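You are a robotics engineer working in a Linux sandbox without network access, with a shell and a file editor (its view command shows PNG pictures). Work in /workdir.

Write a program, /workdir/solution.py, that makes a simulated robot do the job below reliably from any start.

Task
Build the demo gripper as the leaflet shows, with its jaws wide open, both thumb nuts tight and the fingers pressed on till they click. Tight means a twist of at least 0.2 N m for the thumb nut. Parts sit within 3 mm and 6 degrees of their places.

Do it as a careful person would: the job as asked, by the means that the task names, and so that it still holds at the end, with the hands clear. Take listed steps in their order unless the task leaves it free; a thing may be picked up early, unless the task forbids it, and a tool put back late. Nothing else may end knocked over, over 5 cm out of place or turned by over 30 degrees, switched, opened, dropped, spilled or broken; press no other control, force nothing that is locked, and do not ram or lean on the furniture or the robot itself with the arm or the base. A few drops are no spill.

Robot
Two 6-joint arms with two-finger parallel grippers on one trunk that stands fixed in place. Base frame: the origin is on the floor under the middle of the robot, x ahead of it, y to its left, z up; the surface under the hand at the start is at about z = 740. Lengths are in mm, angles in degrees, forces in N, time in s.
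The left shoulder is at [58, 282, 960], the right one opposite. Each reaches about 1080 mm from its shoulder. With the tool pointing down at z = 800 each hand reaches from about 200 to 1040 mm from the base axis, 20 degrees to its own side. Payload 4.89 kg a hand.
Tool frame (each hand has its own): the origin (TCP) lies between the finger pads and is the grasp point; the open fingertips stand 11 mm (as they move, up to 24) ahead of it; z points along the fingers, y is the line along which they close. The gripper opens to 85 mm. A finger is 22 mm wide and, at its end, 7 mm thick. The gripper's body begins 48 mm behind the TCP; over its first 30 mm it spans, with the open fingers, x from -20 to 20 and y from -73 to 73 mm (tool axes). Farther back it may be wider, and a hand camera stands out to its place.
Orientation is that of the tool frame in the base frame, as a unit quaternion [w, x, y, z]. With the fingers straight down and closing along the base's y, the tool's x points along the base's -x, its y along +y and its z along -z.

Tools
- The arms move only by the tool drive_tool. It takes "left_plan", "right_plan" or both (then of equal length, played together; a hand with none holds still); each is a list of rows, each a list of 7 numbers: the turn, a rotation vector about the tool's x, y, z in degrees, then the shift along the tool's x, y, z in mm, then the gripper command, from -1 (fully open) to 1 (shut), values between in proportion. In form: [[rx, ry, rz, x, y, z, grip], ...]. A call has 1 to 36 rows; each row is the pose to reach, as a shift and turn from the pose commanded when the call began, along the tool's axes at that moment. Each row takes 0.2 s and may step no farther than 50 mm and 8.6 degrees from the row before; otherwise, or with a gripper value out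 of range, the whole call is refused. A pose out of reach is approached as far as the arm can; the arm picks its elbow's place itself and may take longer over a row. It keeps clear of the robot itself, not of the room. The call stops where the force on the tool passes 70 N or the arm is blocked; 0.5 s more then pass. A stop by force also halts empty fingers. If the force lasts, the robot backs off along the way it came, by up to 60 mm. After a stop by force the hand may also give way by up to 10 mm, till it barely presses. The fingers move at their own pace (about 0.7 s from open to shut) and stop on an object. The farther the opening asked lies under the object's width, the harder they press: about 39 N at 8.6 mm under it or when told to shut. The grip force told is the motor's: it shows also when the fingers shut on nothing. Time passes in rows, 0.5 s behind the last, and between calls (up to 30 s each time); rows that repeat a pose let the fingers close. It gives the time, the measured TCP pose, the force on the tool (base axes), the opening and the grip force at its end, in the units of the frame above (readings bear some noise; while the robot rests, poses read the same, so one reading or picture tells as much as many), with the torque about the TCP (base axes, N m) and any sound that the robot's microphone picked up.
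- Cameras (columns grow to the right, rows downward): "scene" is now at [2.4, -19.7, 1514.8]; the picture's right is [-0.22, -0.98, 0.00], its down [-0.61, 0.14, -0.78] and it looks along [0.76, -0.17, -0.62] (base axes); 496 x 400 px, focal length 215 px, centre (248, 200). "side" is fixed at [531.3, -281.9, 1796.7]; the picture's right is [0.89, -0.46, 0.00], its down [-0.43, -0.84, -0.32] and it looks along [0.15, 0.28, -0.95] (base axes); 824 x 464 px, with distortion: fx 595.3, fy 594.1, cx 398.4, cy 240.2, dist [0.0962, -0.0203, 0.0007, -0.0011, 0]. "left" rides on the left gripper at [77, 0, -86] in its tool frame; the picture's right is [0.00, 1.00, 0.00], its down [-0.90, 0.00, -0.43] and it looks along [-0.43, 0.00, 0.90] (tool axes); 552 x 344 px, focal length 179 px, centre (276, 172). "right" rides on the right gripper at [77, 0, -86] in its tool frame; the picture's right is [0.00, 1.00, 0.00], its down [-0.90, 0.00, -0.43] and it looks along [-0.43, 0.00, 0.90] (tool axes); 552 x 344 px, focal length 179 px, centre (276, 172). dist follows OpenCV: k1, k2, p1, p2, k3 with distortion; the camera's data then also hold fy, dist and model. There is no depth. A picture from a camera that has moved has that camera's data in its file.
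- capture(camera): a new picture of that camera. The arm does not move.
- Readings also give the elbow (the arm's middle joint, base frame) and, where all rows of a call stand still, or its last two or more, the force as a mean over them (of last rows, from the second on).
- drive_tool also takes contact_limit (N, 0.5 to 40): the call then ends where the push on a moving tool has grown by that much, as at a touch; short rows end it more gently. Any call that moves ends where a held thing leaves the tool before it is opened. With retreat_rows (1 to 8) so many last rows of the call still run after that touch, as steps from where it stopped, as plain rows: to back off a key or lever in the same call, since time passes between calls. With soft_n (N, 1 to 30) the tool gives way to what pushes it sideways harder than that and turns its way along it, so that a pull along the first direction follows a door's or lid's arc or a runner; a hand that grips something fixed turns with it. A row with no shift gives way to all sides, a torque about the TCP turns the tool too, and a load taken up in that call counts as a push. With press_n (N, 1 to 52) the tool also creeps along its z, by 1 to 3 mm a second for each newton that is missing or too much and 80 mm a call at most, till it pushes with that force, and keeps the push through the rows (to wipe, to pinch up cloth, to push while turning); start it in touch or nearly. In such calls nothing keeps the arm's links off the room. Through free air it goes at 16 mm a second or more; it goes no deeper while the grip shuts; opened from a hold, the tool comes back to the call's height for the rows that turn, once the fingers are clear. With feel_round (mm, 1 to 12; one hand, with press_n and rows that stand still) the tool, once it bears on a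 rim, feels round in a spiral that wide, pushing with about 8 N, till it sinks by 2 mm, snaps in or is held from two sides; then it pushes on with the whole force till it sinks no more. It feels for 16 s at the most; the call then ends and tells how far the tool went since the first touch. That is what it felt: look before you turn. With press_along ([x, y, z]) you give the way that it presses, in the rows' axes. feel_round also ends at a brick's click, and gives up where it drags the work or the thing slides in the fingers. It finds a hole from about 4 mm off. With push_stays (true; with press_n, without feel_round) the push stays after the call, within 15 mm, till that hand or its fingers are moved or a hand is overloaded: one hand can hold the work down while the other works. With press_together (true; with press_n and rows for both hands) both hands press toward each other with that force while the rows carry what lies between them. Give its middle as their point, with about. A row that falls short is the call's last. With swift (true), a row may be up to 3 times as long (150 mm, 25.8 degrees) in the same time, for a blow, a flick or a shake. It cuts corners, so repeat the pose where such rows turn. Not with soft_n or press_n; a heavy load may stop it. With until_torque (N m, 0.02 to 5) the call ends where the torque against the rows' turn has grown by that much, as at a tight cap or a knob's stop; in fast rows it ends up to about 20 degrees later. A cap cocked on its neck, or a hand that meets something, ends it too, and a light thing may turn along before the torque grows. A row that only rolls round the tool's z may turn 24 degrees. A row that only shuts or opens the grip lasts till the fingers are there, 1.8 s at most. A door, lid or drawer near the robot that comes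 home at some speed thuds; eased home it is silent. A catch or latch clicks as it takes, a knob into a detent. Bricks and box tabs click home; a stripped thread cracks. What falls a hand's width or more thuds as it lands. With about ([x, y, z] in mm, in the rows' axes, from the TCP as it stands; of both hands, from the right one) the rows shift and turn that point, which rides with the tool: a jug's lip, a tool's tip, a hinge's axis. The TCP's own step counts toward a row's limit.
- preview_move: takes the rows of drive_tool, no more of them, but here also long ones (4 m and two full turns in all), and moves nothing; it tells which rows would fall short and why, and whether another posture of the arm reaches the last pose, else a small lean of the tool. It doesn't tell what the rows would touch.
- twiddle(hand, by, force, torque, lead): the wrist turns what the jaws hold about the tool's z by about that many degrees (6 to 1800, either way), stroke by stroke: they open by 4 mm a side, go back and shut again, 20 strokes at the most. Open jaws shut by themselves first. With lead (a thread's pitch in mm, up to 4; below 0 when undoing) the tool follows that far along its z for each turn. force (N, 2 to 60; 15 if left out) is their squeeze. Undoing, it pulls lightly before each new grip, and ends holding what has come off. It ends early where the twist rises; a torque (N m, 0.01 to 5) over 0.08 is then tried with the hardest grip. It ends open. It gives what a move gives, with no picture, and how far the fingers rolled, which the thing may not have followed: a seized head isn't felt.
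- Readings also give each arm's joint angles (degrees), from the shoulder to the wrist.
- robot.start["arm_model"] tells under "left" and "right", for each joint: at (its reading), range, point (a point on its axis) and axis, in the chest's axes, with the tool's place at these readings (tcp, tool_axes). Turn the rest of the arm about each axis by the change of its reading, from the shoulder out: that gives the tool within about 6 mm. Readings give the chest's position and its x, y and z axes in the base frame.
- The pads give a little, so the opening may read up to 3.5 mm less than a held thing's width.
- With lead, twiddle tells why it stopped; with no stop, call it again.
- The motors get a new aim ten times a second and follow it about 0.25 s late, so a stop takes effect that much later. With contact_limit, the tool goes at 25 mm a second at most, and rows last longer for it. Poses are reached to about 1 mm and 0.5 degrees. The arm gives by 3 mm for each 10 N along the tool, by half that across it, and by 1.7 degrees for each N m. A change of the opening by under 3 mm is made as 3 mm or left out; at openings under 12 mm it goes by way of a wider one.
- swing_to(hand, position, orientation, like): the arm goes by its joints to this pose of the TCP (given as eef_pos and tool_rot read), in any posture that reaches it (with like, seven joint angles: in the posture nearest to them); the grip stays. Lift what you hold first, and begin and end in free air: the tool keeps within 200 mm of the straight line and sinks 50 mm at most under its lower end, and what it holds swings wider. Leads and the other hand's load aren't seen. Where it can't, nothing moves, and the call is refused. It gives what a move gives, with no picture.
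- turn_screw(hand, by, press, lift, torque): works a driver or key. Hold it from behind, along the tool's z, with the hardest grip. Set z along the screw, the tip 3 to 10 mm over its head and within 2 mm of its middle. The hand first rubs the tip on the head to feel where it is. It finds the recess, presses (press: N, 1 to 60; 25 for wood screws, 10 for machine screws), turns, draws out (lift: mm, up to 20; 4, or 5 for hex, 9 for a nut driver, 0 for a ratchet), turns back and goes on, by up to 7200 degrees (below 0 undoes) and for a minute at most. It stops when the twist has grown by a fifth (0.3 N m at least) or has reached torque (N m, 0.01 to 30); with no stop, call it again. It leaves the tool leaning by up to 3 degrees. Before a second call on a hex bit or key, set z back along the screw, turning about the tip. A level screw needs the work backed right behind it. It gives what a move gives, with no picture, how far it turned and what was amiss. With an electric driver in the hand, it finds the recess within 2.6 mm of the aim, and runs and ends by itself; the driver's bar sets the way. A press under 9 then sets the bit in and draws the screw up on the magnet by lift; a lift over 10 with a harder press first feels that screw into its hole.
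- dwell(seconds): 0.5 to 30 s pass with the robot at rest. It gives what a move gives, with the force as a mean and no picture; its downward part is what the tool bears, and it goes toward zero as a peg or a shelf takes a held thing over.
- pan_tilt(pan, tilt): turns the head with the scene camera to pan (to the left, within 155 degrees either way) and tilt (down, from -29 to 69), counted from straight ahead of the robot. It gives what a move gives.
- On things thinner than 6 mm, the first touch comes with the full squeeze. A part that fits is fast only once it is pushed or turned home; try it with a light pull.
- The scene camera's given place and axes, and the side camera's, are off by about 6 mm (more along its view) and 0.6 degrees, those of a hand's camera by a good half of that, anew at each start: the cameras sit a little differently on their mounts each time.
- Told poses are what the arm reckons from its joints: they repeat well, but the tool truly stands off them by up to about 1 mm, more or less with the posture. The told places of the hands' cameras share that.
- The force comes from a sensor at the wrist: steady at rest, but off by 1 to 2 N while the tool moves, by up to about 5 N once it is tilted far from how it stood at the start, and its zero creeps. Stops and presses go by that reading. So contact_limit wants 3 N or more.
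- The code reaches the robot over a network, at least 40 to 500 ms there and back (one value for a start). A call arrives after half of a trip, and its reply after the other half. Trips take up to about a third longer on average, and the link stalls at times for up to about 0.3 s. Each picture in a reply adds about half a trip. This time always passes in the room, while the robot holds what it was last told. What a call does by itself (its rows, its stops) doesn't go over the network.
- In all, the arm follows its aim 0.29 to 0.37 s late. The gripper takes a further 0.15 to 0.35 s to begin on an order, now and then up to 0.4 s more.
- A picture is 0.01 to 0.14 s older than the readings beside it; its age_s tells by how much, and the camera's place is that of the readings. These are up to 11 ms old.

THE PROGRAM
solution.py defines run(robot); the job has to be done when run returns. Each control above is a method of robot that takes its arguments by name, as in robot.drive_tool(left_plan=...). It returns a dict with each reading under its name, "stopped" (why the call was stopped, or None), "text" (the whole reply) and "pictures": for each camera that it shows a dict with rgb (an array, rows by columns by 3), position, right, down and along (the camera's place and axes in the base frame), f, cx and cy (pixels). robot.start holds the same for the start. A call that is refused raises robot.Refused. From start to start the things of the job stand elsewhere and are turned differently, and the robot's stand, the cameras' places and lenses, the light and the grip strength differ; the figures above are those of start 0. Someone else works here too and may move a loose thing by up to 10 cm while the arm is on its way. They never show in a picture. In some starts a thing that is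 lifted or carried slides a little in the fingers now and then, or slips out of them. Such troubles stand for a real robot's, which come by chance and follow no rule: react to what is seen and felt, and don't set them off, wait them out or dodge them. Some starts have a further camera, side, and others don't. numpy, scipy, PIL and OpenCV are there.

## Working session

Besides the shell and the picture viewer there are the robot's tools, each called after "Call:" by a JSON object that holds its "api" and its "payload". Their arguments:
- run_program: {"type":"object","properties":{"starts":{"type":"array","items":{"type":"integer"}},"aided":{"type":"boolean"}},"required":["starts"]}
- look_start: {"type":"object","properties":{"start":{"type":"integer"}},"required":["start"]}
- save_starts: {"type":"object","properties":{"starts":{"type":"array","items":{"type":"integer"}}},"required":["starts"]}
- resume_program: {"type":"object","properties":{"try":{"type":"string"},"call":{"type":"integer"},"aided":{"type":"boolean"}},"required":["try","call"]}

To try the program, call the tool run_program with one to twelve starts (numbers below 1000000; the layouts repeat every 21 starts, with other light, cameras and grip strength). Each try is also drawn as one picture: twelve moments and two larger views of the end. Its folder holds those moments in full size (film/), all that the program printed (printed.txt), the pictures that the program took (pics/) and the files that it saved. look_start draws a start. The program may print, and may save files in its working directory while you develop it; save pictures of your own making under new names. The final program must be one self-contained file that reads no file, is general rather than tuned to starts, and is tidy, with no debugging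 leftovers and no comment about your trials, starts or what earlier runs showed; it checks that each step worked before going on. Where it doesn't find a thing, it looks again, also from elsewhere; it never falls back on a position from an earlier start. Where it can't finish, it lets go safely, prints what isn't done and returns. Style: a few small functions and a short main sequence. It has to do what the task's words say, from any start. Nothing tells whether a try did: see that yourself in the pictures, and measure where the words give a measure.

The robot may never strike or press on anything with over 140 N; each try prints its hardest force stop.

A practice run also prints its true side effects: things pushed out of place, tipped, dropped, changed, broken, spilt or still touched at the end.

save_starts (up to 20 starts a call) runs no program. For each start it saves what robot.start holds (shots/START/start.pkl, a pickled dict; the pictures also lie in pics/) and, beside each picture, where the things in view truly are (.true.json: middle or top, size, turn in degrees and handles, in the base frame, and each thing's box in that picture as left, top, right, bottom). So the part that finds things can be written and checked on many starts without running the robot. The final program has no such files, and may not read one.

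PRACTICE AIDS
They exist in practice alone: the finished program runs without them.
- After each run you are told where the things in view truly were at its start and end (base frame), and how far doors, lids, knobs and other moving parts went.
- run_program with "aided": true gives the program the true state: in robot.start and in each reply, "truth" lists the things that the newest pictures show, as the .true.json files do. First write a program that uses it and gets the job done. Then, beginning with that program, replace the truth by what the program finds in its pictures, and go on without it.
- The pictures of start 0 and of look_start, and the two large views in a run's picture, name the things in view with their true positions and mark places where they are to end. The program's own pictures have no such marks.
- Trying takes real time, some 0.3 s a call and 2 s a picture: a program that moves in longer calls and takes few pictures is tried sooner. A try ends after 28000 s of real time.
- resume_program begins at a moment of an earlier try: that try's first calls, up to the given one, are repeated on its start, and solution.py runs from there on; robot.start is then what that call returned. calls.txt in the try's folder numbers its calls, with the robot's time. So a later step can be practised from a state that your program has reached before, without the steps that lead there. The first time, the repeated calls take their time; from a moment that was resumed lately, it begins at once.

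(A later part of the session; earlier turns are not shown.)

```bash
cd /workdir && ls && ls runs && cat lg.sh && wc -l src/* && cat src/a_geo.py
```

```text
base.py
c1.py
c2.py
c3.py
crop.py
e1.pkl
e1.py
e2.py
ex1.py
ex2.py
ex3.py
ex4.py
g.py
g1.py
ld.py
lg.sh
lib0.py
lst.py
m1.py
m2.py
m3.py
m4.py
m5.py
mL.pkl
mL2.pkl
mL3.pkl
mR3.pkl
meas.py
mk.sh
mont.py
p1.py
p2.py
p3.py
pics
runs
s1.py
shapes0.py
shots
solution.py
src
start0
sv.py
t1.py
up.py
v
vis.py
x0.py
x1.py
x2.py
x3.py
003_start0
004_start0
005_start0
006_start0
007_start0
008_start11
009_start13
010_start21
010_start22
010_start23
010_start24
010_start25
010_start26
010_start27
010_start28
010_start29
010_start30
010_start31
010_start32
011_start11
012_start0
012_start1
012_start11
012_start8
#!/bin/bash
grep -v ' \. drive . {} .*"[lr].* joints allow[^}]*}$' runs/$1/log.txt | sed 's/{"[lr].* joints allow[^]]*]//; s/stopped in row \([0-9]*\) ([a-z]* hand): the force on the tool changed.*/TOUCH\1/; s/  */ /g' | grep -v 'note$\|refit_body\|refit_load\|next_move$\|pick \.\|measure$\|inward_of'
  253 src/a_geo.py
  157 src/b_vis.py
  237 src/c_find.py
  117 src/d_hand.py
  245 src/e_bench.py
  367 src/f_job.py
  104 src/z_dev.py
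 1480 total
"""Builds the demo gripper: bush, pinion, two racks, cover, two thumb nuts, two fingers.

Every part has a small solid model whose edges are fitted to the pictures of the
hand cameras. Poses are 4x4 matrices; lengths are in mm and angles in degrees.
"""
from collections import namedtuple
from copy import copy
from functools import cached_property, lru_cache
from itertools import product

import cv2
import numpy as np
from scipy.ndimage import maximum_filter1d
from scipy.spatial import ConvexHull, KDTree
from scipy.spatial.transform import Rotation

TABLE = 740.0
inv = np.linalg.inv


# ---------------------------------------------------------------- geometry

def unit(v):
    v = np.asarray(v, float)
    return v / np.maximum(np.linalg.norm(v, axis=-1, keepdims=True), 1e-12)


def wrap(angle, period=360.0):
    return (angle + period / 2) % period - period / 2


def nudge(d):
    """The pose given by a shift d[:3] and a rotation vector d[3:]."""
    T = np.eye(4)
    T[:3, :3] = cv2.Rodrigues(np.radians(np.asarray(d[3:], float)))[0]
    T[:3, 3] = d[:3]
    return T


def pose(at=(0, 0, 0), yaw=0.0, pitch=0.0, roll=0.0):
    return nudge([*at, 0, 0, yaw]) @ nudge([0, 0, 0, 0, pitch, 0]) @ nudge([0, 0, 0, roll, 0, 0])


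def shift(x=0.0, y=0.0, z=0.0):
    T = np.eye(4)
    T[:3, 3] = x, y, z
    return T


def up(T, by):
    return shift(z=by) @ T


def turn_of(T):
    return Rotation.from_matrix(T[:3, :3]).as_rotvec(degrees=True)


def yaw_of(T):
    return np.degrees(np.arctan2(T[..., 1, 0] - T[..., 0, 1], T[..., 0, 0] + T[..., 1, 1]))


def tilt_of(T):
    return np.degrees(np.arccos(np.clip(T[..., 2, 2], -1, 1)))


def apply(T, points):
    return np.asarray(points, float) @ T[:3, :3].T + T[:3, 3]


def apart(A, B):
    """Distance of two poses along the table."""
    return np.linalg.norm(A[:2, 3] - B[:2, 3])


DOWN = pose(pitch=180)
MOUNT = pose((76.7, 0, -86.3), yaw=90, roll=-25.5)


class Prism:
    """A convex solid, or the rim of a hole, between two outlines.

    edges names what is looked for in pictures: the lower rim, the upper rim, the sides.
    """

    def __init__(self, low, z0, z1, high=None, edges='lus', hole=False, frame=np.eye(4)):
        self.recipe, self.frame, n = (low, z0, z1, high, edges, hole), frame, len(low)
        a = apply(frame, np.c_[low, np.full(n, z0)])
        b = apply(frame, np.c_[low if high is None else high, np.full(n, z1)])
        a2, b2 = np.roll(a, -1, 0), np.roll(b, -1, 0)
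        sides, flat = unit(np.cross(b2 - a, b - a2)), np.zeros((n, 3))
        self.normals = np.vstack([sides, -frame[:3, 2], frame[:3, 2]])
        self.offsets = (self.normals * np.vstack([a, a[0], b[0]])).sum(1)
        self.corners, self.hole = np.vstack([a, b]), hole
        rims = {'l': (a, a2, flat, flat), 'u': (b, b2, flat, flat),
                's': (a, b, sides, np.roll(sides, 1, 0)) if n > 12 else (a, b, flat, flat)}
        self.edges = [rims[k] for k in edges]

    def moved(self, T):
        return Prism(*self.recipe, T @ self.frame)

    def holds(self, points):
        return (points @ self.normals.T < self.offsets).all(-1)

    def hides(self, points, eye):
        h0 = points @ self.normals.T - self.offsets + 0.12
        h1 = eye @ self.normals.T - self.offsets + 0.12
        t = h0 / np.where(h0 == h1, 1e-9, h0 - h1)
        enter = np.where(h0 > 0, np.where(h1 > 0, 2, t), 0).max(1)
        return enter < np.where((h0 <= 0) & (h1 > 0), t, 1).min(1)


def box(x0, x1, y0, y1, z0, z1, **options):
    return Prism([(x0, y0), (x1, y0), (x1, y1), (x0, y1)], z0, z1, **options)


def disc(r, z0, z1, y=0.0, **options):
    a = np.radians(np.arange(7.5, 360, 15))
    return Prism(np.c_[r * np.cos(a), y + r * np.sin(a)], z0, z1, **options)


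class Shape:
    """A union of prisms, with sample points along its edges."""

    def __init__(self, prisms, step=1.5):
        self.prisms, self.solids = prisms, [p for p in prisms if not p.hole]
        self.corners = np.vstack([p.corners for p in self.solids])
        self.middle = (self.corners.min(0) + self.corners.max(0)) / 2
        self.radius = np.linalg.norm(self.corners - self.middle, axis=1).max()
        samples = [self.sample(p, *rim, step) for p in prisms for rim in p.edges]
        if samples:
            self.points, self.along, self.face1, self.face2 = map(np.vstack, zip(*samples))

    def sample(self, prism, a, b, face1, face2, step):
        """Points along the edges a-b, without those on seams or inside the union."""
        count = np.maximum(1, np.round(np.linalg.norm(b - a, axis=1) / step)).astype(int)
        k = np.repeat(np.arange(len(a)), count)
        t = np.concatenate([(np.arange(c) + 0.5) / c for c in count])
        points, along = a[k] + (b - a)[k] * t[:, None], unit(b - a)[k]
        u = unit(np.cross(along, (0.31, 0.53, 0.79)))
        angle = np.radians(np.arange(0, 360, 10))[:, None, None]
        ring = points + 0.2 * (np.cos(angle) * u + np.sin(angle) * np.cross(along, u))
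        full = np.any([s.holds(ring) for s in self.solids], 0).mean(0)
        keep = prism.hole | (full < prism.holds(ring).mean(0) + 0.02) | ((abs(full - 0.5) > 0.04) & (full < 0.9))
        return points[keep], along[keep], face1[k][keep], face2[k][keep]

    def hides(self, points, eye):
        hidden = np.zeros(len(points), bool)
        rays = unit(points - eye)
        near = np.linalg.norm(np.cross(rays, self.middle - eye), axis=1) < self.radius
        if near.any():
            hidden[near] = np.any([s.hides(points[near], eye) for s in self.solids], 0)
        return hidden

    def filling(self, step):
        """The points of a grid that lie within the shape."""
        low, high = self.corners.min(0), self.corners.max(0)
        grid = np.mgrid[tuple(slice(a + step / 2, b, step) for a, b in zip(low, high))].reshape(3, -1).T
        return grid[np.any([s.holds(grid) for s in self.solids], 0)]

    @cached_property
    def cloud(self):
        return np.vstack([self.points, self.corners, self.filling(5)])

    def gap(self, T, points):
        """The least distance from the shape at T to any of these points; below zero, one is within it."""
        local = apply(inv(T), points)
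        return min((s.normals @ local.T - s.offsets[:, None]).max(0).min(initial=99) for s in self.solids)

    def lowest(self, T):
        return (T[..., 2, :3] @ self.corners.T).min(-1) + T[..., 2, 3]

    def seen_from(self, eye):
        to = eye - self.points
        i = np.flatnonzero((self.face1 * to).sum(1) * (self.face2 * to).sum(1) <= 0)
        return i[~self.hides(self.points[i], eye)]


# ---------------------------------------------------------------- the parts

def body_shape():
    prisms = [box(-75, 75, -50, 50, 0, 8), box(-63.6, 63.6, -28.7, 28.7, 18, 45),
              box(-18.4, 18.4, -14.5, 14.5, 45, 47, edges='u'), disc(3, 47, 58.3)]
    for half in pose(), pose(yaw=180):
        prisms += [box(-63.6, 63.6, 23.3, 28.7, 45, 50.1, frame=half),
                   box(58.6, 63.6, -23.3, 23.3, 45, 59.5, frame=half),
                   box(-9.6, 9.6, 29.1, 44.5, 27, 59.7, frame=half),
                   disc(2.95, 59.7, 78.2, 37.1, frame=half)]
    return Shape(prisms, 2)


def bush_shape():
    return Shape([disc(9, 0, 1.8, edges='u'), disc(5.95, 1.8, 11.2),
                  disc(3.2, 0, 12, edges='u', hole=True)])


def pinion_shape():
    tooth = [(9.4, -1.6), (14, -0.55), (14, 0.55), (9.4, 1.6)]
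    return Shape([disc(9.8, 0, 9.6, edges='u'), disc(6.25, 0, 9.6, edges='u', hole=True)]
                 + [Prism(tooth, 0, 9.2, edges='u', frame=pose(yaw=30 * i)) for i in range(12)])


def rack_shape():
    post = np.array([(-6, -6), (6, -6), (6, 3), (3, 6), (-6, 6)])
    tooth = [(-2.4, -14.5), (2.4, -14.5), (0.73, -10), (-0.73, -10)]
    return Shape([box(-8.85, 59.05, -22.75, -14.5, 0, 14.9), box(-8.85, 8.9, -14.5, 8.85, 0, 14.9),
                  Prism(post, 14.9, 35.3, edges='ls'), Prism(post, 35.3, 37, post * 0.82, edges='lu')]
                 + [Prism(tooth, 0, 14.9, edges='u', frame=shift(14.45 + 2 * np.pi * i)) for i in range(7)])


def cover_shape():
    prisms = [box(-64, 64, -28.9, 28.9, 0, 4.8), disc(11, 4.8, 19.8)]
    for half in pose(), pose(yaw=180):
        prisms += [box(-9.85, 9.85, 28.9, 45, 0, 4.8, frame=half),
                   box(22, 56.25, -6.75, 6.75, 0, 4.8, edges='u', hole=True, frame=half),
                   disc(3.4, 0, 4.8, 37.1, edges='u', hole=True, frame=half)]
    return Shape(prisms, 2)


def nut_shape():
    return Shape([disc(12.5, 5, 15), disc(7, 0, 5, edges=''), disc(3.45, 0, 15, edges='u', hole=True)])


def finger_shape():
    def outline(x0, x1, y, c=1.55):
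        return [(x0 + c, -y), (x1 - c, -y), (x1, c - y), (x1, y - c), (x1 - c, y), (x0 + c, y), (x0, y - c), (x0, c - y)]
    foot = outline(-11, 11, 11)
    return Shape([Prism(foot, 0, 24, edges='ls'), Prism(foot, 24, 62, outline(2, 11.1, 9)),
                  box(10, 13.9, -7.7, 7.7, 34.4, 60.4)])


def fingertip(width):
    """How far the robot's fingertips stand ahead of the TCP at this opening."""
    return 11 + 0.97 * (np.sqrt(57 ** 2 - (width / 2 - 5.4) ** 2) - 43.2)


def jaws_shape(width, edges=''):
    """The robot's own finger pads and the links behind them, in the tool frame."""
    tip, y = fingertip(width), width / 2 + 0.4
    pad = [(-10.8, tip - 37.3), (10.8, tip - 37.3), (10.8, tip - 3.4), (7.4, tip), (-7.4, tip), (-10.8, tip - 3.4)]
    prisms = []
    for half in pose(), pose(yaw=180):
        prisms += [Prism(pad, y, y + 6.6, edges=edges, frame=half @ pose(roll=90)),
                   box(-8, 8, y + 6.7, y + 13, tip - 37, tip - 2, edges='', frame=half),
                   box(-20, 20, y + 1, 75, -90, tip - 52, edges='', frame=half),
                   box(-14, 14, y + 6.7, y + 36, tip - 52, tip - 36, edges='', frame=half)]
    return Shape(prisms + [box(-20, 20, -75, 75, -90, -48, edges='')])


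@lru_cache(None)
def hand_shape(width):
    """The jaws with all that stands behind them: the gripper's base, the wrist and the camera."""
    return Shape(jaws_shape(width).prisms + [box(-45, 45, -73, 73, -190, -80, edges=''),
                                             box(45, 100, -24, 24, -130, -78, edges='')])
```

```bash
cd /workdir && cat src/f_job.py
```

```text
# ---------------------------------------------------------------- the work

# entry: how far above its seat a part first meets the body; near: from where it goes home once let go, turned or pressed
Step = namedtuple('Step', 'name kind seat entry near')
STEPS = [Step('bush', BUSH, shift(z=47), 11.3, 5),
         Step('pinion', PINION, shift(z=49), 9.3, 4),
         Step('first rack', RACK, pose((-49.2, 0, 45)), 14.5, 2.5),
         Step('second rack', RACK, pose((49.2, 0, 45), 180), 14.5, 2.5),
         Step('cover', COVER, shift(z=60), 22, 4),
         Step('first thumb nut', NUT, shift(0, 37.1, 65), 13.2, 8),
         Step('second thumb nut', NUT, shift(0, -37.1, 65), 13.2, 8),
         Step('first finger', FINGER, pose((-49.2, 0, 65.5)), 16.5, 8),
         Step('second finger', FINGER, pose((49.2, 0, 65.5), 180), 16.5, 8)]
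PINION_RADIUS, THREAD_LENGTH, NUT_TORQUE = 12, 5, 0.3


class Builder:
    """Both hands at work on the bench."""

    def __init__(self, robot):
        self.robot, self.bench = robot, Bench()
        self.hands = [Hand(robot, side) for side in ('left', 'right')]

    # moving

    def go(self, hand, *goals, **options):
        """Moves a hand. Returns whether a touch that was asked for ended the move."""
        stopped = hand.move(*goals, **options)
        if hand.load and (hand.width < hand.job.width - 5 or 'left the tool' in (stopped or '')):
            self.lose_load(hand)
        if stopped and 'contact_limit' not in options:
            raise Setback(f'the {hand.side} hand was stopped: {stopped}')
        if not stopped and np.linalg.norm(hand.tool[:3, 3] - goals[-1][:3, 3]) > 6:
            raise Setback(f'the {hand.side} hand fell short of its goal')
        return bool(stopped)

    def lose_load(self, hand):
        kind, below = hand.load.kind, apply(hand.tool, hand.load.middle)[:2]
        hand.load = None
        self.bench.shaken.add(kind)
        self.bench.loose.append(Thing(kind, pose((*below, TABLE))))
        raise Setback(f'the {kind.name} slipped out of the {hand.side} hand')

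    def raised(self, T):
        """The tool pose T, lifted till an empty hand passes over everything."""
        return up(T, max(0, self.bench.ceiling - hand_shape(20).lowest(T)))

    def travel(self, hand, goal):
        """Takes an empty hand over everything to a goal, once the other hand is out of the way."""
        for other in self.hands:
            if other is not hand and apart(other.tool, other.park) > 20:
                self.go(other, self.raised(other.tool), other.park)
        self.go(hand, self.raised(hand.tool), self.raised(goal), goal)

    def carry(self, hand, target):
        """Takes the held part to a little above a target pose."""
        self.go(hand, *carrying_path(hand, target @ inv(hand.load.pose), self.bench.cloud()))

    def nearest_hand(self, point):
        """The hand that reaches a point best; the one at work is kept if it reaches it well."""
        above = pose((*point[:2], TABLE + 150)) @ DOWN
        return max(self.hands, key=lambda hand: min(hand.slack(above), 40) + (apart(hand.tool, hand.park) > 20))

    # looking

    def look_at(self, hand, point, turn=0):
        hand.aim_jaws(85)
        self.travel(hand, self.raised(hand.lookout(point, turn)))
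        return hand.look()

    def survey(self, kinds, least=0):
        """Looks over the table from one place after another, till all parts of these kinds are known."""
        stations = [(hand, pose((760, y * hand.sign, 930), -90 * hand.sign) @ DOWN)
                    for hand in self.hands for y in (400, 220, 40)]
        stations += [(hand, hand.lookout((x, y * hand.sign, TABLE + 80))) for hand in self.hands[::-1]
                     for x, y in ((700, 100), (900, 100), (900, 400), (700, 400))]
        for count, (hand, T) in enumerate(stations):
            if count >= least and all(self.bench.lacks(kind) <= 0 for kind in kinds):
                return
            hand.aim_jaws(85)
            self.travel(hand, T)
            view = hand.look()
            if hand.mount is MOUNT:
                hand.mount = mount_from_pads(view)[0]
            self.bench.note(view)

    def calibrate(self, hand):
        """Finds the camera's mount more closely, from three looks at a large part."""
        thing = max(self.bench.of(BODY) + self.bench.of(COVER), key=lambda thing: min(hand.slack(thing.pose @ DOWN), -60))
        views = [self.look_at(hand, thing.middle, turn) for turn in (-90, 0, 90)]
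        T, _ = fit(views, thing.shape, thing.pose, thing.spread(4, 3, rise_by=2), (8, 5, 3, 2))
        mount, T, score = mount_from_views(views, thing.shape, T)
        if score < 0.45:
            self.bench.note(views[-1])
            raise Setback(f'the {thing.kind.name} is not where it was seen')
        hand.mount, thing.pose = mount, up(T, TABLE - T[2, 3])
        hand.bias[2] += TABLE - T[2, 3]

    def prepare(self):
        self.survey(KINDS, least=6)
        if not self.bench.body:
            raise Setback('the body was not found')
        for hand in self.hands[::-1]:
            self.calibrate(hand)

    def locate(self, kind):
        """A loose part of this kind, just seen from close by."""
        bench = self.bench
        for _ in range(6):
            if not bench.of(kind):
                self.survey([kind])
            if not bench.of(kind):
                break
            guess = max(bench.of(kind), key=lambda thing: thing.quality)
            guess.quality, hand = 0, self.nearest_hand(guess.middle)
            _, seen = bench.note(self.look_at(hand, guess.middle))
            bench.loose = [thing for thing in bench.loose if thing is not guess]
            for part in seen:
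                if part.kind is kind and np.linalg.norm(part.middle - guess.middle) < 30:
                    if kind not in bench.shaken or self.examine(hand, part):
                        return part
                elif part.kind is kind and part.quality > 0.4 and not bench.of(kind):
                    bench.loose.append(part)
        bench.shaken.add(kind)
        raise Setback(f'no {kind.name} was found')

    def examine(self, hand, part):
        """Tells from three sides how a part lies that may have fallen over. Returns whether it could."""
        sightings = []
        for turn in -90, 0, 90:
            colours = Colours(self.look_at(hand, part.middle, turn))
            for other in self.bench.things:
                if other is not part:
                    colours.take(other)
            outline = grow(colours.view.silhouette(part.shape, part.pose), 3)
            blobs = [blob for colour in part.kind.colours.split() for blob, _ in colours.blobs(colour) if blob[outline].any()]
            if blobs:
                sightings.append((colours, np.any(blobs, 0)))
        best = explain(sightings, [Thing(part.kind, rest) for rest in part.kind.rests])
        if best and best.quality > 0.25:
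            part.pose, part.quality = best.pose, best.quality
            return True
        return False

    # handling

    def pick(self, move):
        """Looks at the part once more from just before it, then takes hold of it."""
        hand, part, grasp = move.hand, move.part, move.grasp
        nearest = apply(inv(grasp), part.shape.corners)[:, 2].min()
        before = grasp @ shift(z=min(-45, nearest - fingertip(move.width) - 6))
        hand.aim_jaws(move.width + PICK_PLAY)
        self.travel(hand, part.pose @ before)
        view = hand.look()
        others = [(thing.shape, thing.pose) for thing in self.bench.things if thing is not part]
        T, score = fit([view], part.shape, part.pose, part.spread(3, 3), (6, 4, 2.5, 1.5, 1.5), others)
        if score < 0.35 or Colours(view).bare(Thing(part.kind, T, shape=part.shape)) > 0.3:
            raise Setback(f'the {part.kind.name} is no longer where it was seen')
        part.pose = T
        self.go(hand, T @ before)
        if self.go(hand, T @ grasp, step=5, contact_limit=8) and np.linalg.norm((hand.tool - T @ grasp)[:3, 3]) > 2.5:
            raise Setback(f'the hand met something on its way to the {part.kind.name}')
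        hand.shut()
        if abs(hand.width - move.width) > 3:
            self.bench.shaken.add(part.kind)
            raise Setback(f'the {part.kind.name} is not between the pads as it should be')
        if part is not self.bench.body:
            view = hand.look()
            part.pose, _ = fit([view], part.shape, T, part.spread(1.5, 2), screens=others)
            self.bench.loose.remove(part)
            hand.load, hand.job, hand.heard = Thing(part.kind, inv(view.tool) @ part.pose), move, ''

    def let_go(self, hand):
        hand.load = None
        hand.open(hand.width + RELEASE_PLAY)
        self.go(hand, self.raised(hand.tool))

    def set_down(self, hand, target):
        """Lays the held part on the mat, by touch."""
        self.carry(hand, target)
        hand.refit_load(hand.look())
        goal = target @ inv(hand.load.pose)
        self.go(hand, up(goal, max(10, hand.tool[2, 3] - goal[2, 3])), up(goal, 10))
        self.go(hand, up(goal, -1.5), step=2, contact_limit=5)
        self.bench.loose.append(Thing(hand.load.kind, target))
        self.let_go(hand)

    def slide_body(self, move):
        self.go(move.hand, move.target @ move.grasp, step=8)
        self.bench.body.pose = move.target
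        self.let_go(move.hand)
        self.check_body()

    def check_body(self):
        """Makes sure of the body's place, searching for it if it has been moved."""
        body = self.bench.body
        self.bench.note(self.look_at(self.nearest_hand(body.middle), body.middle))
        if self.bench.body is body and body.quality < 0.4:
            self.survey([], least=6)

    # building

    def install(self, step):
        """Brings a part to its seat, by way of other places where it has to be."""
        for _ in range(10):
            move = next_move(self.bench, self.hands, self.locate(step.kind), step.seat)
            if not move:
                break
            self.pick(move)
            if move.final:
                return self.mount(move.hand, step)
            if move.part is self.bench.body:
                self.slide_body(move)
            else:
                self.set_down(move.hand, move.target)
        raise Setback(f'the {step.kind.name} cannot be got at')

    def mount(self, hand, step):
        """Carries the held part over its seat, lowers it, makes it fast and lets go."""
        bench = self.bench
        seat = inv(bench.body.pose) @ hand.job.target
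        entrance = step.seat @ shift(self.inward_of(step)) @ inv(step.seat) @ seat
        for _ in range(3):
            self.carry(hand, bench.body.pose @ entrance)
            self.look_over_seat(hand)
            goal = bench.body.pose @ entrance @ inv(hand.load.pose)
            self.go(hand, up(goal, max(step.entry + 8, hand.tool[2, 3] - goal[2, 3])), up(goal, step.entry + 8), step=15)
            if self.lower(hand, goal, step.near) and (step.kind is not FINGER or self.press_on(hand)):
                break
        else:
            raise Setback(f'the {step.name} does not go on')
        outward = (bench.body.pose @ seat @ inv(hand.load.pose) - hand.tool)[:2, 3]
        if step.kind in (RACK, FINGER) and np.linalg.norm(outward) > 1.2:
            self.go(hand, shift(*outward) @ hand.tool, step=1)
        self.let_go(hand)
        bench.built.append(Thing(step.kind, up(step.seat, THREAD_LENGTH) if step.kind is NUT else seat))
        bench.body.shape = bench.assembly()
        self.confirm(hand, bench.built[-1])

    def look_over_seat(self, hand):
        """Finds the held part and the body in one picture."""
        view = hand.look()
        hand.refit_load(view)
        if hand.load.quality < 0.3 or tilt_of(hand.job.grasp @ hand.load.pose) > 12:
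            raise Setback(f'the {hand.load.kind.name} has slid too far between the pads')
        if not self.bench.refit_body(view):
            raise Setback('the body is not where it was seen')

    def inward_of(self, step):
        """How far inward from its outer end the first rack meshes with the pinion's teeth."""
        last = self.bench.built[-1] if self.bench.built else None
        if step.kind is not RACK or last.kind is not PINION:
            return 0
        turn = wrap(yaw_of(last.pose), 30)
        return max(0, PINION_RADIUS * np.radians(turn + 30 * (turn < -4.5)))

    def lower(self, hand, goal, near):
        """Lowers the held part by touch, feeling round if it stands on a rim. Returns whether it got near its seat."""
        def height():
            return hand.tool[2, 3] - goal[2, 3]

        for _ in range(3):
            before = height()
            if not self.go(hand, up(goal, -1.5), step=1.5, contact_limit=6) or height() < near:
                return True
            if before - height() < 0.7:
                break
        hand.drive([hand.tool] * 6, press_n=8, feel_round=3)
        return height() < near

    def press_on(self, hand):
        """Presses a finger till it clicks. Returns whether it did, or else holds against a light pull."""
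        for force in 30, 45:
            if 'snap' not in hand.heard:
                hand.drive([hand.tool] * 10, press_n=force)
        return 'snap' in hand.heard

    def confirm(self, hand, part):
        """Checks by eye that a part sits where it should."""
        view = hand.look()
        self.bench.refit_body(view)
        offsets = [pose(yaw=a) for a in (0, -10, 10)] if part.kind is PINION else [shift(z=z) for z in (0, 3, 6)]
        T, score = self.bench.measure(view, part, part.spread(0 if part.kind.round else 1, 4, 1, 2), offsets)
        error = inv(part.pose) @ T
        if score < 0.42 or np.linalg.norm(error[:3, 3]) > 2.5 or tilt_of(error) > 5:
            print(f'The {part.kind.name} does not seem to sit in its place: {score:.2f}.')
        if part.kind is PINION:
            part.pose = part.pose @ pose(yaw=yaw_of(error))

    def tighten(self, step):
        """Runs a nut down its stud and twists it till the torque is felt."""
        bench = self.bench
        nut = min((part for part in bench.built if part.kind is NUT), key=lambda part: apart(part.pose, step.seat))
        hand = self.nearest_hand(apply(bench.body.pose, step.seat[:3, 3]))
        for _ in range(7):
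            height = self.reach_for_nut(hand, nut) - step.seat[2, 3]
            if height < 1.5:
                hand.shut()
                tight = hand.drive([hand.tool @ pose(yaw=1.5 * i) for i in range(1, 31)], until_torque=NUT_TORQUE)
                if 'torque grew' in (tight or ''):
                    self.let_go(hand)
                    nut.pose, bench.body.shape = step.seat, bench.assembly()
                    return
            turn = float(np.clip(360 * (height + 1), 360, 1800))
            hand.read(self.robot.twiddle(hand=hand.side, by=turn, force=15, torque=NUT_TORQUE, lead=1.0))
        raise Setback(f'the {step.name} does not get tight')

    def reach_for_nut(self, hand, nut):
        """Sets the open jaws around a nut on its stud, clear of the cover's knob. Returns the nut's height."""
        def grasp():
            T = self.bench.body.pose @ nut.pose
            return min((T @ pose((0, 0, 7.5), yaw) @ DOWN @ shift(z=-fingertip(25)) for yaw in (110, -70)),
                       key=lambda G: abs(hand.twist(G)))

        hand.open(25 + RELEASE_PLAY)
        self.travel(hand, up(grasp(), 22))
        view = hand.look()
        if not self.bench.refit_body(view):
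            raise Setback('the body is not where it was seen')
        nut.pose, _ = self.bench.measure(view, nut, [0, 0, 2, 0, 0, 0], [shift(z=z) for z in (0, -3, -6, 3)])
        self.go(hand, up(grasp(), 22))
        if self.go(hand, grasp(), step=3, contact_limit=8):
            raise Setback('the hand met something on its way to the nut')
        return nut.pose[2, 3]

    # getting over setbacks

    def empty_hands(self):
        for hand in self.hands:
            if hand.load:
                self.set_down(hand, hand.job.part.pose)
            elif hand.grip > 0.99:
                self.let_go(hand)

    def persist(self, job, *arguments):
        """Does a job, trying again after setbacks. Returns whether it was done."""
        for attempt in range(5):
            try:
                if attempt:
                    self.empty_hands()
                    if self.bench.body:
                        self.check_body()
                job(*arguments)
                return True
            except (Setback, self.robot.Refused) as why:
                print('Setback:', why)
        return False

    def withdraw(self):
        self.empty_hands()
        for hand in self.hands:
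            self.go(hand, self.raised(hand.tool), hand.park)


def run(robot):
    builder = Builder(robot)
    jobs = [('finding the parts', builder.prepare)]
    for step in STEPS:
        jobs.append(('fitting the ' + step.name, builder.install, step))
        if step.kind is NUT:
            jobs.append(('tightening the ' + step.name, builder.tighten, step))
    while jobs and builder.persist(*jobs[0][1:]):
        jobs.pop(0)
    builder.persist(builder.withdraw)
    print('Not done: ' + ', '.join(job[0] for job in jobs) if jobs else 'The gripper is built.')
```

```bash
cd /workdir && cat src/d_hand.py src/e_bench.py
```

```text
# ---------------------------------------------------------------- the hands

class Setback(Exception):
    """A step went wrong; a fresh look and another try may mend it."""


class Hand:
    """One arm with its gripper and camera. Goals are tool poses in the base frame.

    load is the part that it holds, posed in the tool frame, and job the move that it was taken for.
    """

    def __init__(self, robot, side):
        self.robot, self.side, self.sign = robot, side, 1 if side == 'left' else -1
        self.root = np.array([60, 420 * self.sign, 960])
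        self.park = pose((520, 560 * self.sign, 1000)) @ DOWN
        self.mount, self.bias, self.offset, self.grip = MOUNT, np.zeros(3), np.zeros(3), -1.0
        self.load, self.job, self.heard = None, None, ''
        self.read(robot.start)

    def read(self, reply):
        w, x, y, z = reply[self.side + '_tool_rot']
        self.told = reply[self.side + '_eef_pos'] + self.bias
        self.tool = shift(*self.told + self.offset)
        self.tool[:3, :3] = Rotation.from_quat([x, y, z, w]).as_matrix()
        self.width = reply[self.side + '_grip_width']
        self.heard += str(reply.get('heard', ''))
        return reply['stopped']

    def look(self):
        view = View(self.robot.capture(camera=self.side)['pictures'][self.side], self)
        self.offset = 0.7 * self.offset + 0.3 * (view.tool[:3, 3] - self.told)
        self.tool = view.tool
        return view

    def wrist(self, T):
        """The arm's heading and its first wrist joint's place for a tool pose (or a stack of them)."""
        axis = T[..., :3, 2]
        w = T[..., :3, 3] - 242 * axis - self.root
        heading = np.arctan2(w[..., 1], w[..., 0]) + self.sign * np.arcsin(134 / np.hypot(w[..., 0], w[..., 1]))
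        across = np.stack([-np.sin(heading), np.cos(heading), 0 * heading], -1)
        return np.degrees(heading), self.root + w - 100 * unit(np.cross(axis, across)) + 134 * self.sign * across

    def slack(self, T):
        """How much more the arm could stretch at a tool pose; below zero it is out of reach."""
        return 817 - np.linalg.norm(self.wrist(T)[1] - self.root, axis=-1)

    def twist(self, T):
        """The tool's turn about the vertical from the arm's heading, which the last joint limits."""
        return wrap(yaw_of(T @ DOWN) - self.wrist(T)[0])

    def between(self, A, B, step):
        """Poses from A to B that wind the wrist the way it can go, slower at both ends."""
        yaws = [self.wrist(T)[0] + self.twist(T) for T in (A, B)]
        lean = turn_of(inv(pose(yaw=-yaws[0]) @ A) @ pose(yaw=-yaws[1]) @ B)
        way = B[:3, 3] - A[:3, 3]
        size = max(np.linalg.norm(way) / step, (abs(yaws[1] - yaws[0]) + np.linalg.norm(lean)) / 8)
        pace = np.ones(max(1, int(np.ceil(size))))
        if size > 1.5 and step > 5:
            pace = np.r_[0.4, pace, 0.5, 0.15]
        poses = []
        for t in np.cumsum(pace) / pace.sum():
            T = pose(yaw=t * (yaws[1] - yaws[0])) @ A @ nudge([0, 0, 0, *t * lean])
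            T[:3, 3] = A[:3, 3] + t * way
            poses.append(T)
        return poses

    def drive(self, poses, start=None, **options):
        back = inv(self.tool if start is None else start)
        rows = [[*map(float, turn_of(back @ T)), *map(float, (back @ T)[:3, 3]), float(self.grip)] for T in poses]
        return self.read(self.robot.drive_tool(**{self.side + '_plan': rows}, **options))

    def move(self, *goals, step=40, **options):
        """Goes through the goals in straight lines. Returns why it was stopped, or None."""
        poses = [T for A, B in zip((self.tool, *goals), goals) for T in self.between(A, B, step)]
        start = self.tool
        while poses:
            wide = [np.linalg.norm(turn_of(inv(start) @ T)) > 160 for T in poses[:36]] + [True]
            chunk, poses = poses[:wide.index(True)], poses[wide.index(True):]
            if stopped := self.drive(chunk, start, **options):
                return stopped
            start = chunk[-1]
        return None

    def aim_jaws(self, width):
        """Sets the opening that the jaws take during the next move."""
        self.grip = float(np.clip(1 - width / 42.5, -1, 1))

    def open(self, width):
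        self.aim_jaws(width)
        self.drive([self.tool])

    def shut(self):
        self.grip = 1.0
        self.drive([self.tool] * 2)

    def lookout(self, point, turn=0):
        """A pose from which to look down at a point, leaning back as far as the reach asks for."""
        heading = self.wrist(shift(*point) @ DOWN)[0]
        poses = [pose(point, heading, -lean) @ pose(yaw=turn) @ DOWN @ shift(z=-115) for lean in range(0, 50, 10)]
        return next((T for T in poses if min(self.slack(T), self.slack(up(T, 50))) > 10), poses[-1])

    def refit_load(self, view):
        """Corrects the pose of the held part if it has sunk or swung between the pads, and screens it in the view.

        One picture cannot tell how far off a small part is, so that is only free to sink.
        """
        load, pinch = self.load, view.tool @ shift(z=fingertip(self.width) - 5)
        T = view.tool @ load.pose
        starts = [up(pinch @ pose(pitch=swing) @ inv(pinch) @ T, -sunk) for sunk in (0, 3, 6) for swing in (0, -9, 9)]
        spread = [0, 0, 2, 0, 3, 0] if load.kind.round else [1, 0.3, 2, 0.3, 4, 1]
        found, load.quality = best_fit([view], load.shape, starts, spread, pivot=pinch)
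        if np.linalg.norm(apply(found - T, load.shape.corners), axis=1).max() > 1:
            load.pose = inv(view.tool) @ found
        view.screens.append((load.shape, view.tool @ load.pose))


# ---------------------------------------------------------------- what is known about the table

class Bench:
    """The loose parts, the body with what is built on it (posed in its frame), and the outline of the mat."""

    def __init__(self):
        self.loose, self.built, self.body = [], [], None
        self.shaken = set()
        self.mat = np.zeros((0, 2), np.float32)

    @property
    def things(self):
        return self.loose + [self.body] if self.body else self.loose

    @property
    def ceiling(self):
        return max([TABLE + 80] + [thing.cloud[:, 2].max() for thing in self.things]) + 12

    def of(self, kind):
        return [thing for thing in self.things if thing.kind is kind]

    def lacks(self, kind):
        """How many parts of a kind are neither built in nor known to be on the table."""
        return kind.count - sum(thing.kind is kind for thing in self.things + self.built)

    def cloud(self, without=None):
        return np.vstack([np.zeros((0, 3))] + [thing.cloud for thing in self.things if thing is not without])

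    def with_moved(self, old, new):
        """The bench as it would be after a move."""
        other = copy(self)
        other.loose = [new if thing is old else thing for thing in self.loose]
        return other

    def models(self):
        """The parts still to be built in: upright, or in every rest if one of their kind may have fallen."""
        left = [kind for kind in KINDS[1:] if sum(part.kind is kind for part in self.built) < kind.count]
        return [Thing(kind, T) for kind in left for T in (kind.rests if kind in self.shaken else [np.eye(4)])]

    def assembly(self, without=None):
        parts = [Thing(BODY, np.eye(4))] + [part for part in self.built if part is not without]
        return Shape([prism.moved(part.pose) for part in parts for prism in part.shape.prisms], 2)

    def note(self, view):
        """Takes in what a picture shows. Returns the picture's colours and the loose parts in it."""
        colours = Colours(view)
        floor = colours.floor[grow(colours.mat, -3)].astype(np.float32)
        floor = floor[np.linalg.norm(floor - view.camera[:2, 3], axis=1) < 1.3 * (view.camera[2, 3] - TABLE)]
        if len(floor):
            self.mat = cv2.convexHull(np.vstack([self.mat, floor]))[:, 0]
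        self.note_body(colours)
        self.loose = [thing for thing in self.loose if colours.bare(thing) < 0.5]
        seen = find(colours, self.models())
        for thing in seen:
            rivals = [old for old in self.loose if np.linalg.norm(old.middle - thing.middle) < 14]
            if all(thing.quality > 0.7 * old.quality for old in rivals):
                self.loose = [old for old in self.loose if old not in rivals] + [thing]
        return colours, seen

    def note_body(self, colours):
        """Checks the body where it was, and searches the picture for it if it is not there."""
        body, view = self.body, colours.view
        if body and view.share_seen(body.shape, body.pose) > 0.6 and colours.is_near(body.middle):
            self.refit_body(view)
            body.quality *= (1 - colours.bare(body)) ** 2
        if not body or body.quality < 0.5:
            shape = body.shape if body else BODY.shape
            for thing in find(colours, [Thing(BODY, pose(yaw=a), 0, shape) for a in ((0, 180) if self.built else (0,))]):
                if not self.body or thing.quality > self.body.quality:
                    self.body = thing
        if self.body:
            colours.take(self.body)

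    def refit_body(self, view):
        """Corrects the body's pose by a picture. Returns whether it is seen where it was."""
        body = self.body
        T, body.quality = fit([view], body.shape, body.pose, body.spread(3, 2), (6, 4, 2.5, 1.5, 1.5))
        if body.quality > 0.5:
            body.pose = T
        return body.quality > 0.5

    def measure(self, view, part, spread, offsets):
        """Where a built-in part is seen (body's frame) and how well; the search begins at these offsets from its pose."""
        B = self.body.pose
        T, score = best_fit([view], part.shape, [B @ part.pose @ offset for offset in offsets], spread,
                            screens=[(self.assembly(without=part), B)], pivot=B @ part.pose)
        return inv(B) @ T, score

    def margin(self, points):
        """How far within the mat each of these points is."""
        edges = ConvexHull(self.mat).equations
        return -(points[..., :2] @ edges[:, :2].T + edges[:, 2]).max(-1)

    def free_spots(self, part, hands, keep_off):
        """Places on the mat for a part, best first: near it, far from other things and well within a hand's reach."""
        spots = np.mgrid[500:1100:20, -700:700:20].reshape(2, -1).T
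        others = KDTree(np.vstack([self.cloud(without=part)[:, :2], *keep_off]))
        room = np.minimum(others.query(spots)[0], self.margin(spots)) - part.shape.radius
        above = np.array([pose((*spot, TABLE + 150)) @ DOWN for spot in spots])
        slack = np.max([hand.slack(above) for hand in hands], 0)
        cost = np.linalg.norm(spots - part.middle[:2], axis=1) - 2 * np.minimum(slack, 90) - 3 * np.minimum(room, 55)
        return [spots[i] for i in np.argsort(cost) if room[i] > 20 and slack[i] > 20]


# ---------------------------------------------------------------- planning

Move = namedtuple('Move', 'cost hand part grasp width target final', defaults=[False])
PICK_PLAY, RELEASE_PLAY = 14, 8


def stoop(T, width):
    """The cost of leaning the tool as in T (a stack of poses); infinite where the hand would meet the table."""
    lowest = np.minimum(hand_shape(width).lowest(T), hand_shape(width + PICK_PLAY).lowest(T))
    lean = 180 - tilt_of(T)
    return np.where((lowest > TABLE + 1.2) & (lean < 70) & (abs(T[..., 2, 1]) < 0.45), (lean / 12) ** 2, np.inf)


def strain(hand, T):
    """The cost for the arm of the tool poses T; infinite where it could not take them or lift from there."""
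    high = T.copy()
    high[..., 2, 3] = TABLE + 165
    slack, twist = np.minimum(hand.slack(T), hand.slack(high)), abs(hand.twist(T))
    possible = (slack > 8) & (twist < 165) & (hand.wrist(T)[1][..., 2] > TABLE + 80)
    return np.where(possible, twist / 60 + 100 / (abs(slack) + 10), np.inf)


def has_room(hand, T, widths, cloud, margin=1.5):
    """Whether the hand, opened to each of these widths, and the forearm keep off the points of a cloud."""
    joint = hand.wrist(T)[1]
    arm = [apply(T, (0, 0, -242)), *(joint + d * unit(hand.root - joint) for d in (0, 60, 120, 180, 240))]
    near = cloud[np.linalg.norm(cloud - T[:3, 3], axis=1) < 220]
    return (all(hand_shape(width).gap(T, near) > margin for width in widths)
            and all(np.linalg.norm(cloud - point, axis=1).min(initial=99) > 68 + margin for point in arm))


def carrying_path(hand, goal, cloud):
    """Poses that take the held part to a goal, each only as high as it takes to pass well over everything."""
    load, width, poses = hand.load, hand.job.width, []
    for T in [hand.tool, *hand.between(hand.tool, goal, 25)]:
        T = up(T, max(0, TABLE + 12 - min(hand_shape(width).lowest(T), load.shape.lowest(T @ load.pose))))
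        while load.shape.gap(T @ load.pose, cloud) < 12 or not has_room(hand, T, [width], cloud, 10):
            T = up(T, 4)
        poses.append(T)
    heights = maximum_filter1d([T[2, 3] for T in poses], 5)
    return [up(T, z - T[2, 3]) for T, z in zip(poses, heights)]


def plan(bench, hands, part, targets, straight=False):
    """The easiest move of a part to one of the targets, which all have the same side up; None if there is none."""
    options, cloud = [], bench.cloud(without=part)
    if part is bench.body:
        cloud = np.vstack([cloud, part.cloud[part.cloud[:, 2] > TABLE + 66]])
    for hand, (width, G, costs) in product(hands if len(targets) else [], part.kind.grasps):
        keep = tilt_of(G) > (179 if straight else -1)
        G, costs = G[keep], costs[keep]
        costs = costs + stoop(part.pose @ G, width) + stoop(targets[0] @ G, width) + strain(hand, part.pose @ G)
        for i in np.argsort(costs)[:min(np.isfinite(costs).sum(), 150)]:
            placing = strain(hand, targets @ G[i])
            options.append((costs[i] + placing.min(), hand, G[i], width, placing))
    for cost, hand, grasp, width, placing in sorted(options, key=lambda option: option[0]):
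        if np.isfinite(cost) and has_room(hand, part.pose @ grasp, (width, width + PICK_PLAY), cloud):
            for i in np.argsort(placing)[:min(np.isfinite(placing).sum(), 24)]:
                if has_room(hand, targets[i] @ grasp, (width, width + RELEASE_PLAY), cloud):
                    return Move(cost, hand, part, grasp, width, targets[i])
    return None


def reaches_body(hand, B, spare=10):
    """Whether the hand reaches all seats of a body at B with the tool upright."""
    return all(hand.slack(B @ shift(x, y, 175) @ DOWN) > spare for x, y in ((-49, 0), (49, 0), (0, -37), (0, 37)))


def places(bench, hands, part, rest=None, keep_off=()):
    """Poses for a part on the best free spots, in the given rest or else as it lies now."""
    rests = part.kind.rests if rest is None else [rest]
    rest = min((T @ S for T in rests for S in part.kind.symmetries), key=lambda T: tilt_of(T @ inv(part.pose)))
    centred = shift(*-apply(rest, part.shape.middle)[:2]) @ rest
    builders = [hand for hand in hands if reaches_body(hand, bench.body.pose)] or hands
    return np.array([pose((*spot, TABLE), yaw) @ centred
                     for spot in bench.free_spots(part, builders, keep_off)[:8] for yaw in range(0, 360, 20)])


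def plan_progress(bench, hands, part, seat):
    """The move to the seat, or for a fallen part the move that turns it towards upright."""
    kind, turns = part.kind, part.kind.turns_needed(part.pose)
    if not turns:
        move = plan(bench, hands, part, bench.body.pose @ seat @ kind.symmetries, straight=True)
        return move and move._replace(final=True)
    rests = [rest for rest in kind.rests if kind.turns_needed(rest) < turns] + [kind.perch]
    return next(filter(None, (plan(bench, hands, part, places(bench, hands, part, rest)) for rest in rests)), None)


def plan_relay(bench, hands, part, seat):
    """A move that lays the part down somewhere else, so turned that the work on it can go on."""
    kind = part.kind
    rests = [rest for rest in kind.rests if kind.turns_needed(rest) == kind.turns_needed(part.pose)]
    for rest in sorted(rests, key=lambda rest: kind.turn_between(rest, part.pose)):
        targets = places(bench, hands, part, rest)
        while move := plan(bench, hands, part, targets):
            moved = Thing(kind, move.target)
            if plan_progress(bench.with_moved(part, moved), hands, moved, seat):
                return move
            targets = targets[abs(wrap(yaw_of(targets @ inv(move.target)))) > 30]
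    return None


def plan_slide(bench, hands, away_from=()):
    """The shortest slide of the body to within a hand's reach and away from some parts; first, what clears its path."""
    body, best = bench.body, (np.inf,)
    foot = apply(body.pose, [(x, y, 0) for x in np.linspace(-75, 75, 16) for y in np.linspace(-50, 50, 11)])[:, :2]
    clouds = [(part, KDTree(part.cloud[:, :2])) for part in bench.loose]
    for way in sorted(product(range(-260, 261, 10), repeat=2), key=np.linalg.norm):
        target, length = shift(*way) @ body.pose, np.linalg.norm(way)
        if (length < best[0] and all(apart(target, part.pose) > 190 for part in away_from)
                and bench.margin(foot + way).min() > 0 and any(reaches_body(hand, target, 25) for hand in hands)):
            path = np.vstack([foot + t * np.array(way) for t in np.linspace(0, 1, 6)])
            blockers = [part for part, tree in clouds if tree.query(path)[0].min() < min(18, tree.query(foot)[0].min() - 1)]
            best = min(best, (length + 200 * len(blockers), target, path, blockers), key=lambda option: option[0])
    if np.isinf(best[0]):
        return None
    _, target, path, blockers = best
    if blockers:
        return plan(bench, hands, blockers[0], places(bench, hands, blockers[0], keep_off=[path]))
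    return plan(bench, hands, body, target[None])


def plan_clearing(bench, hands, part):
    """A move that takes the nearest neighbour away from a part that cannot be got at."""
    def distance(thing):
        return np.linalg.norm(thing.cloud[:, :2] - part.middle[:2], axis=1).min()

    around = part.middle[:2] + 25 * np.mgrid[-3:4, -3:4].reshape(2, -1).T
    moves = (plan_slide(bench, hands, [part]) if thing is bench.body else
             plan(bench, hands, thing, places(bench, hands, thing, keep_off=[around]))
             for thing in sorted(bench.things, key=distance) if thing is not part and distance(thing) < 110)
    return next((move for move in moves if move and apart(move.part.pose, move.target) > 15), None)


def next_move(bench, hands, part, seat):
    """The next move on a part's way to its seat, or None."""
    if not any(reaches_body(hand, bench.body.pose) for hand in hands):
        return plan_slide(bench, hands)
    return plan_progress(bench, hands, part, seat) or plan_relay(bench, hands, part, seat) or plan_clearing(bench, hands, part)
```

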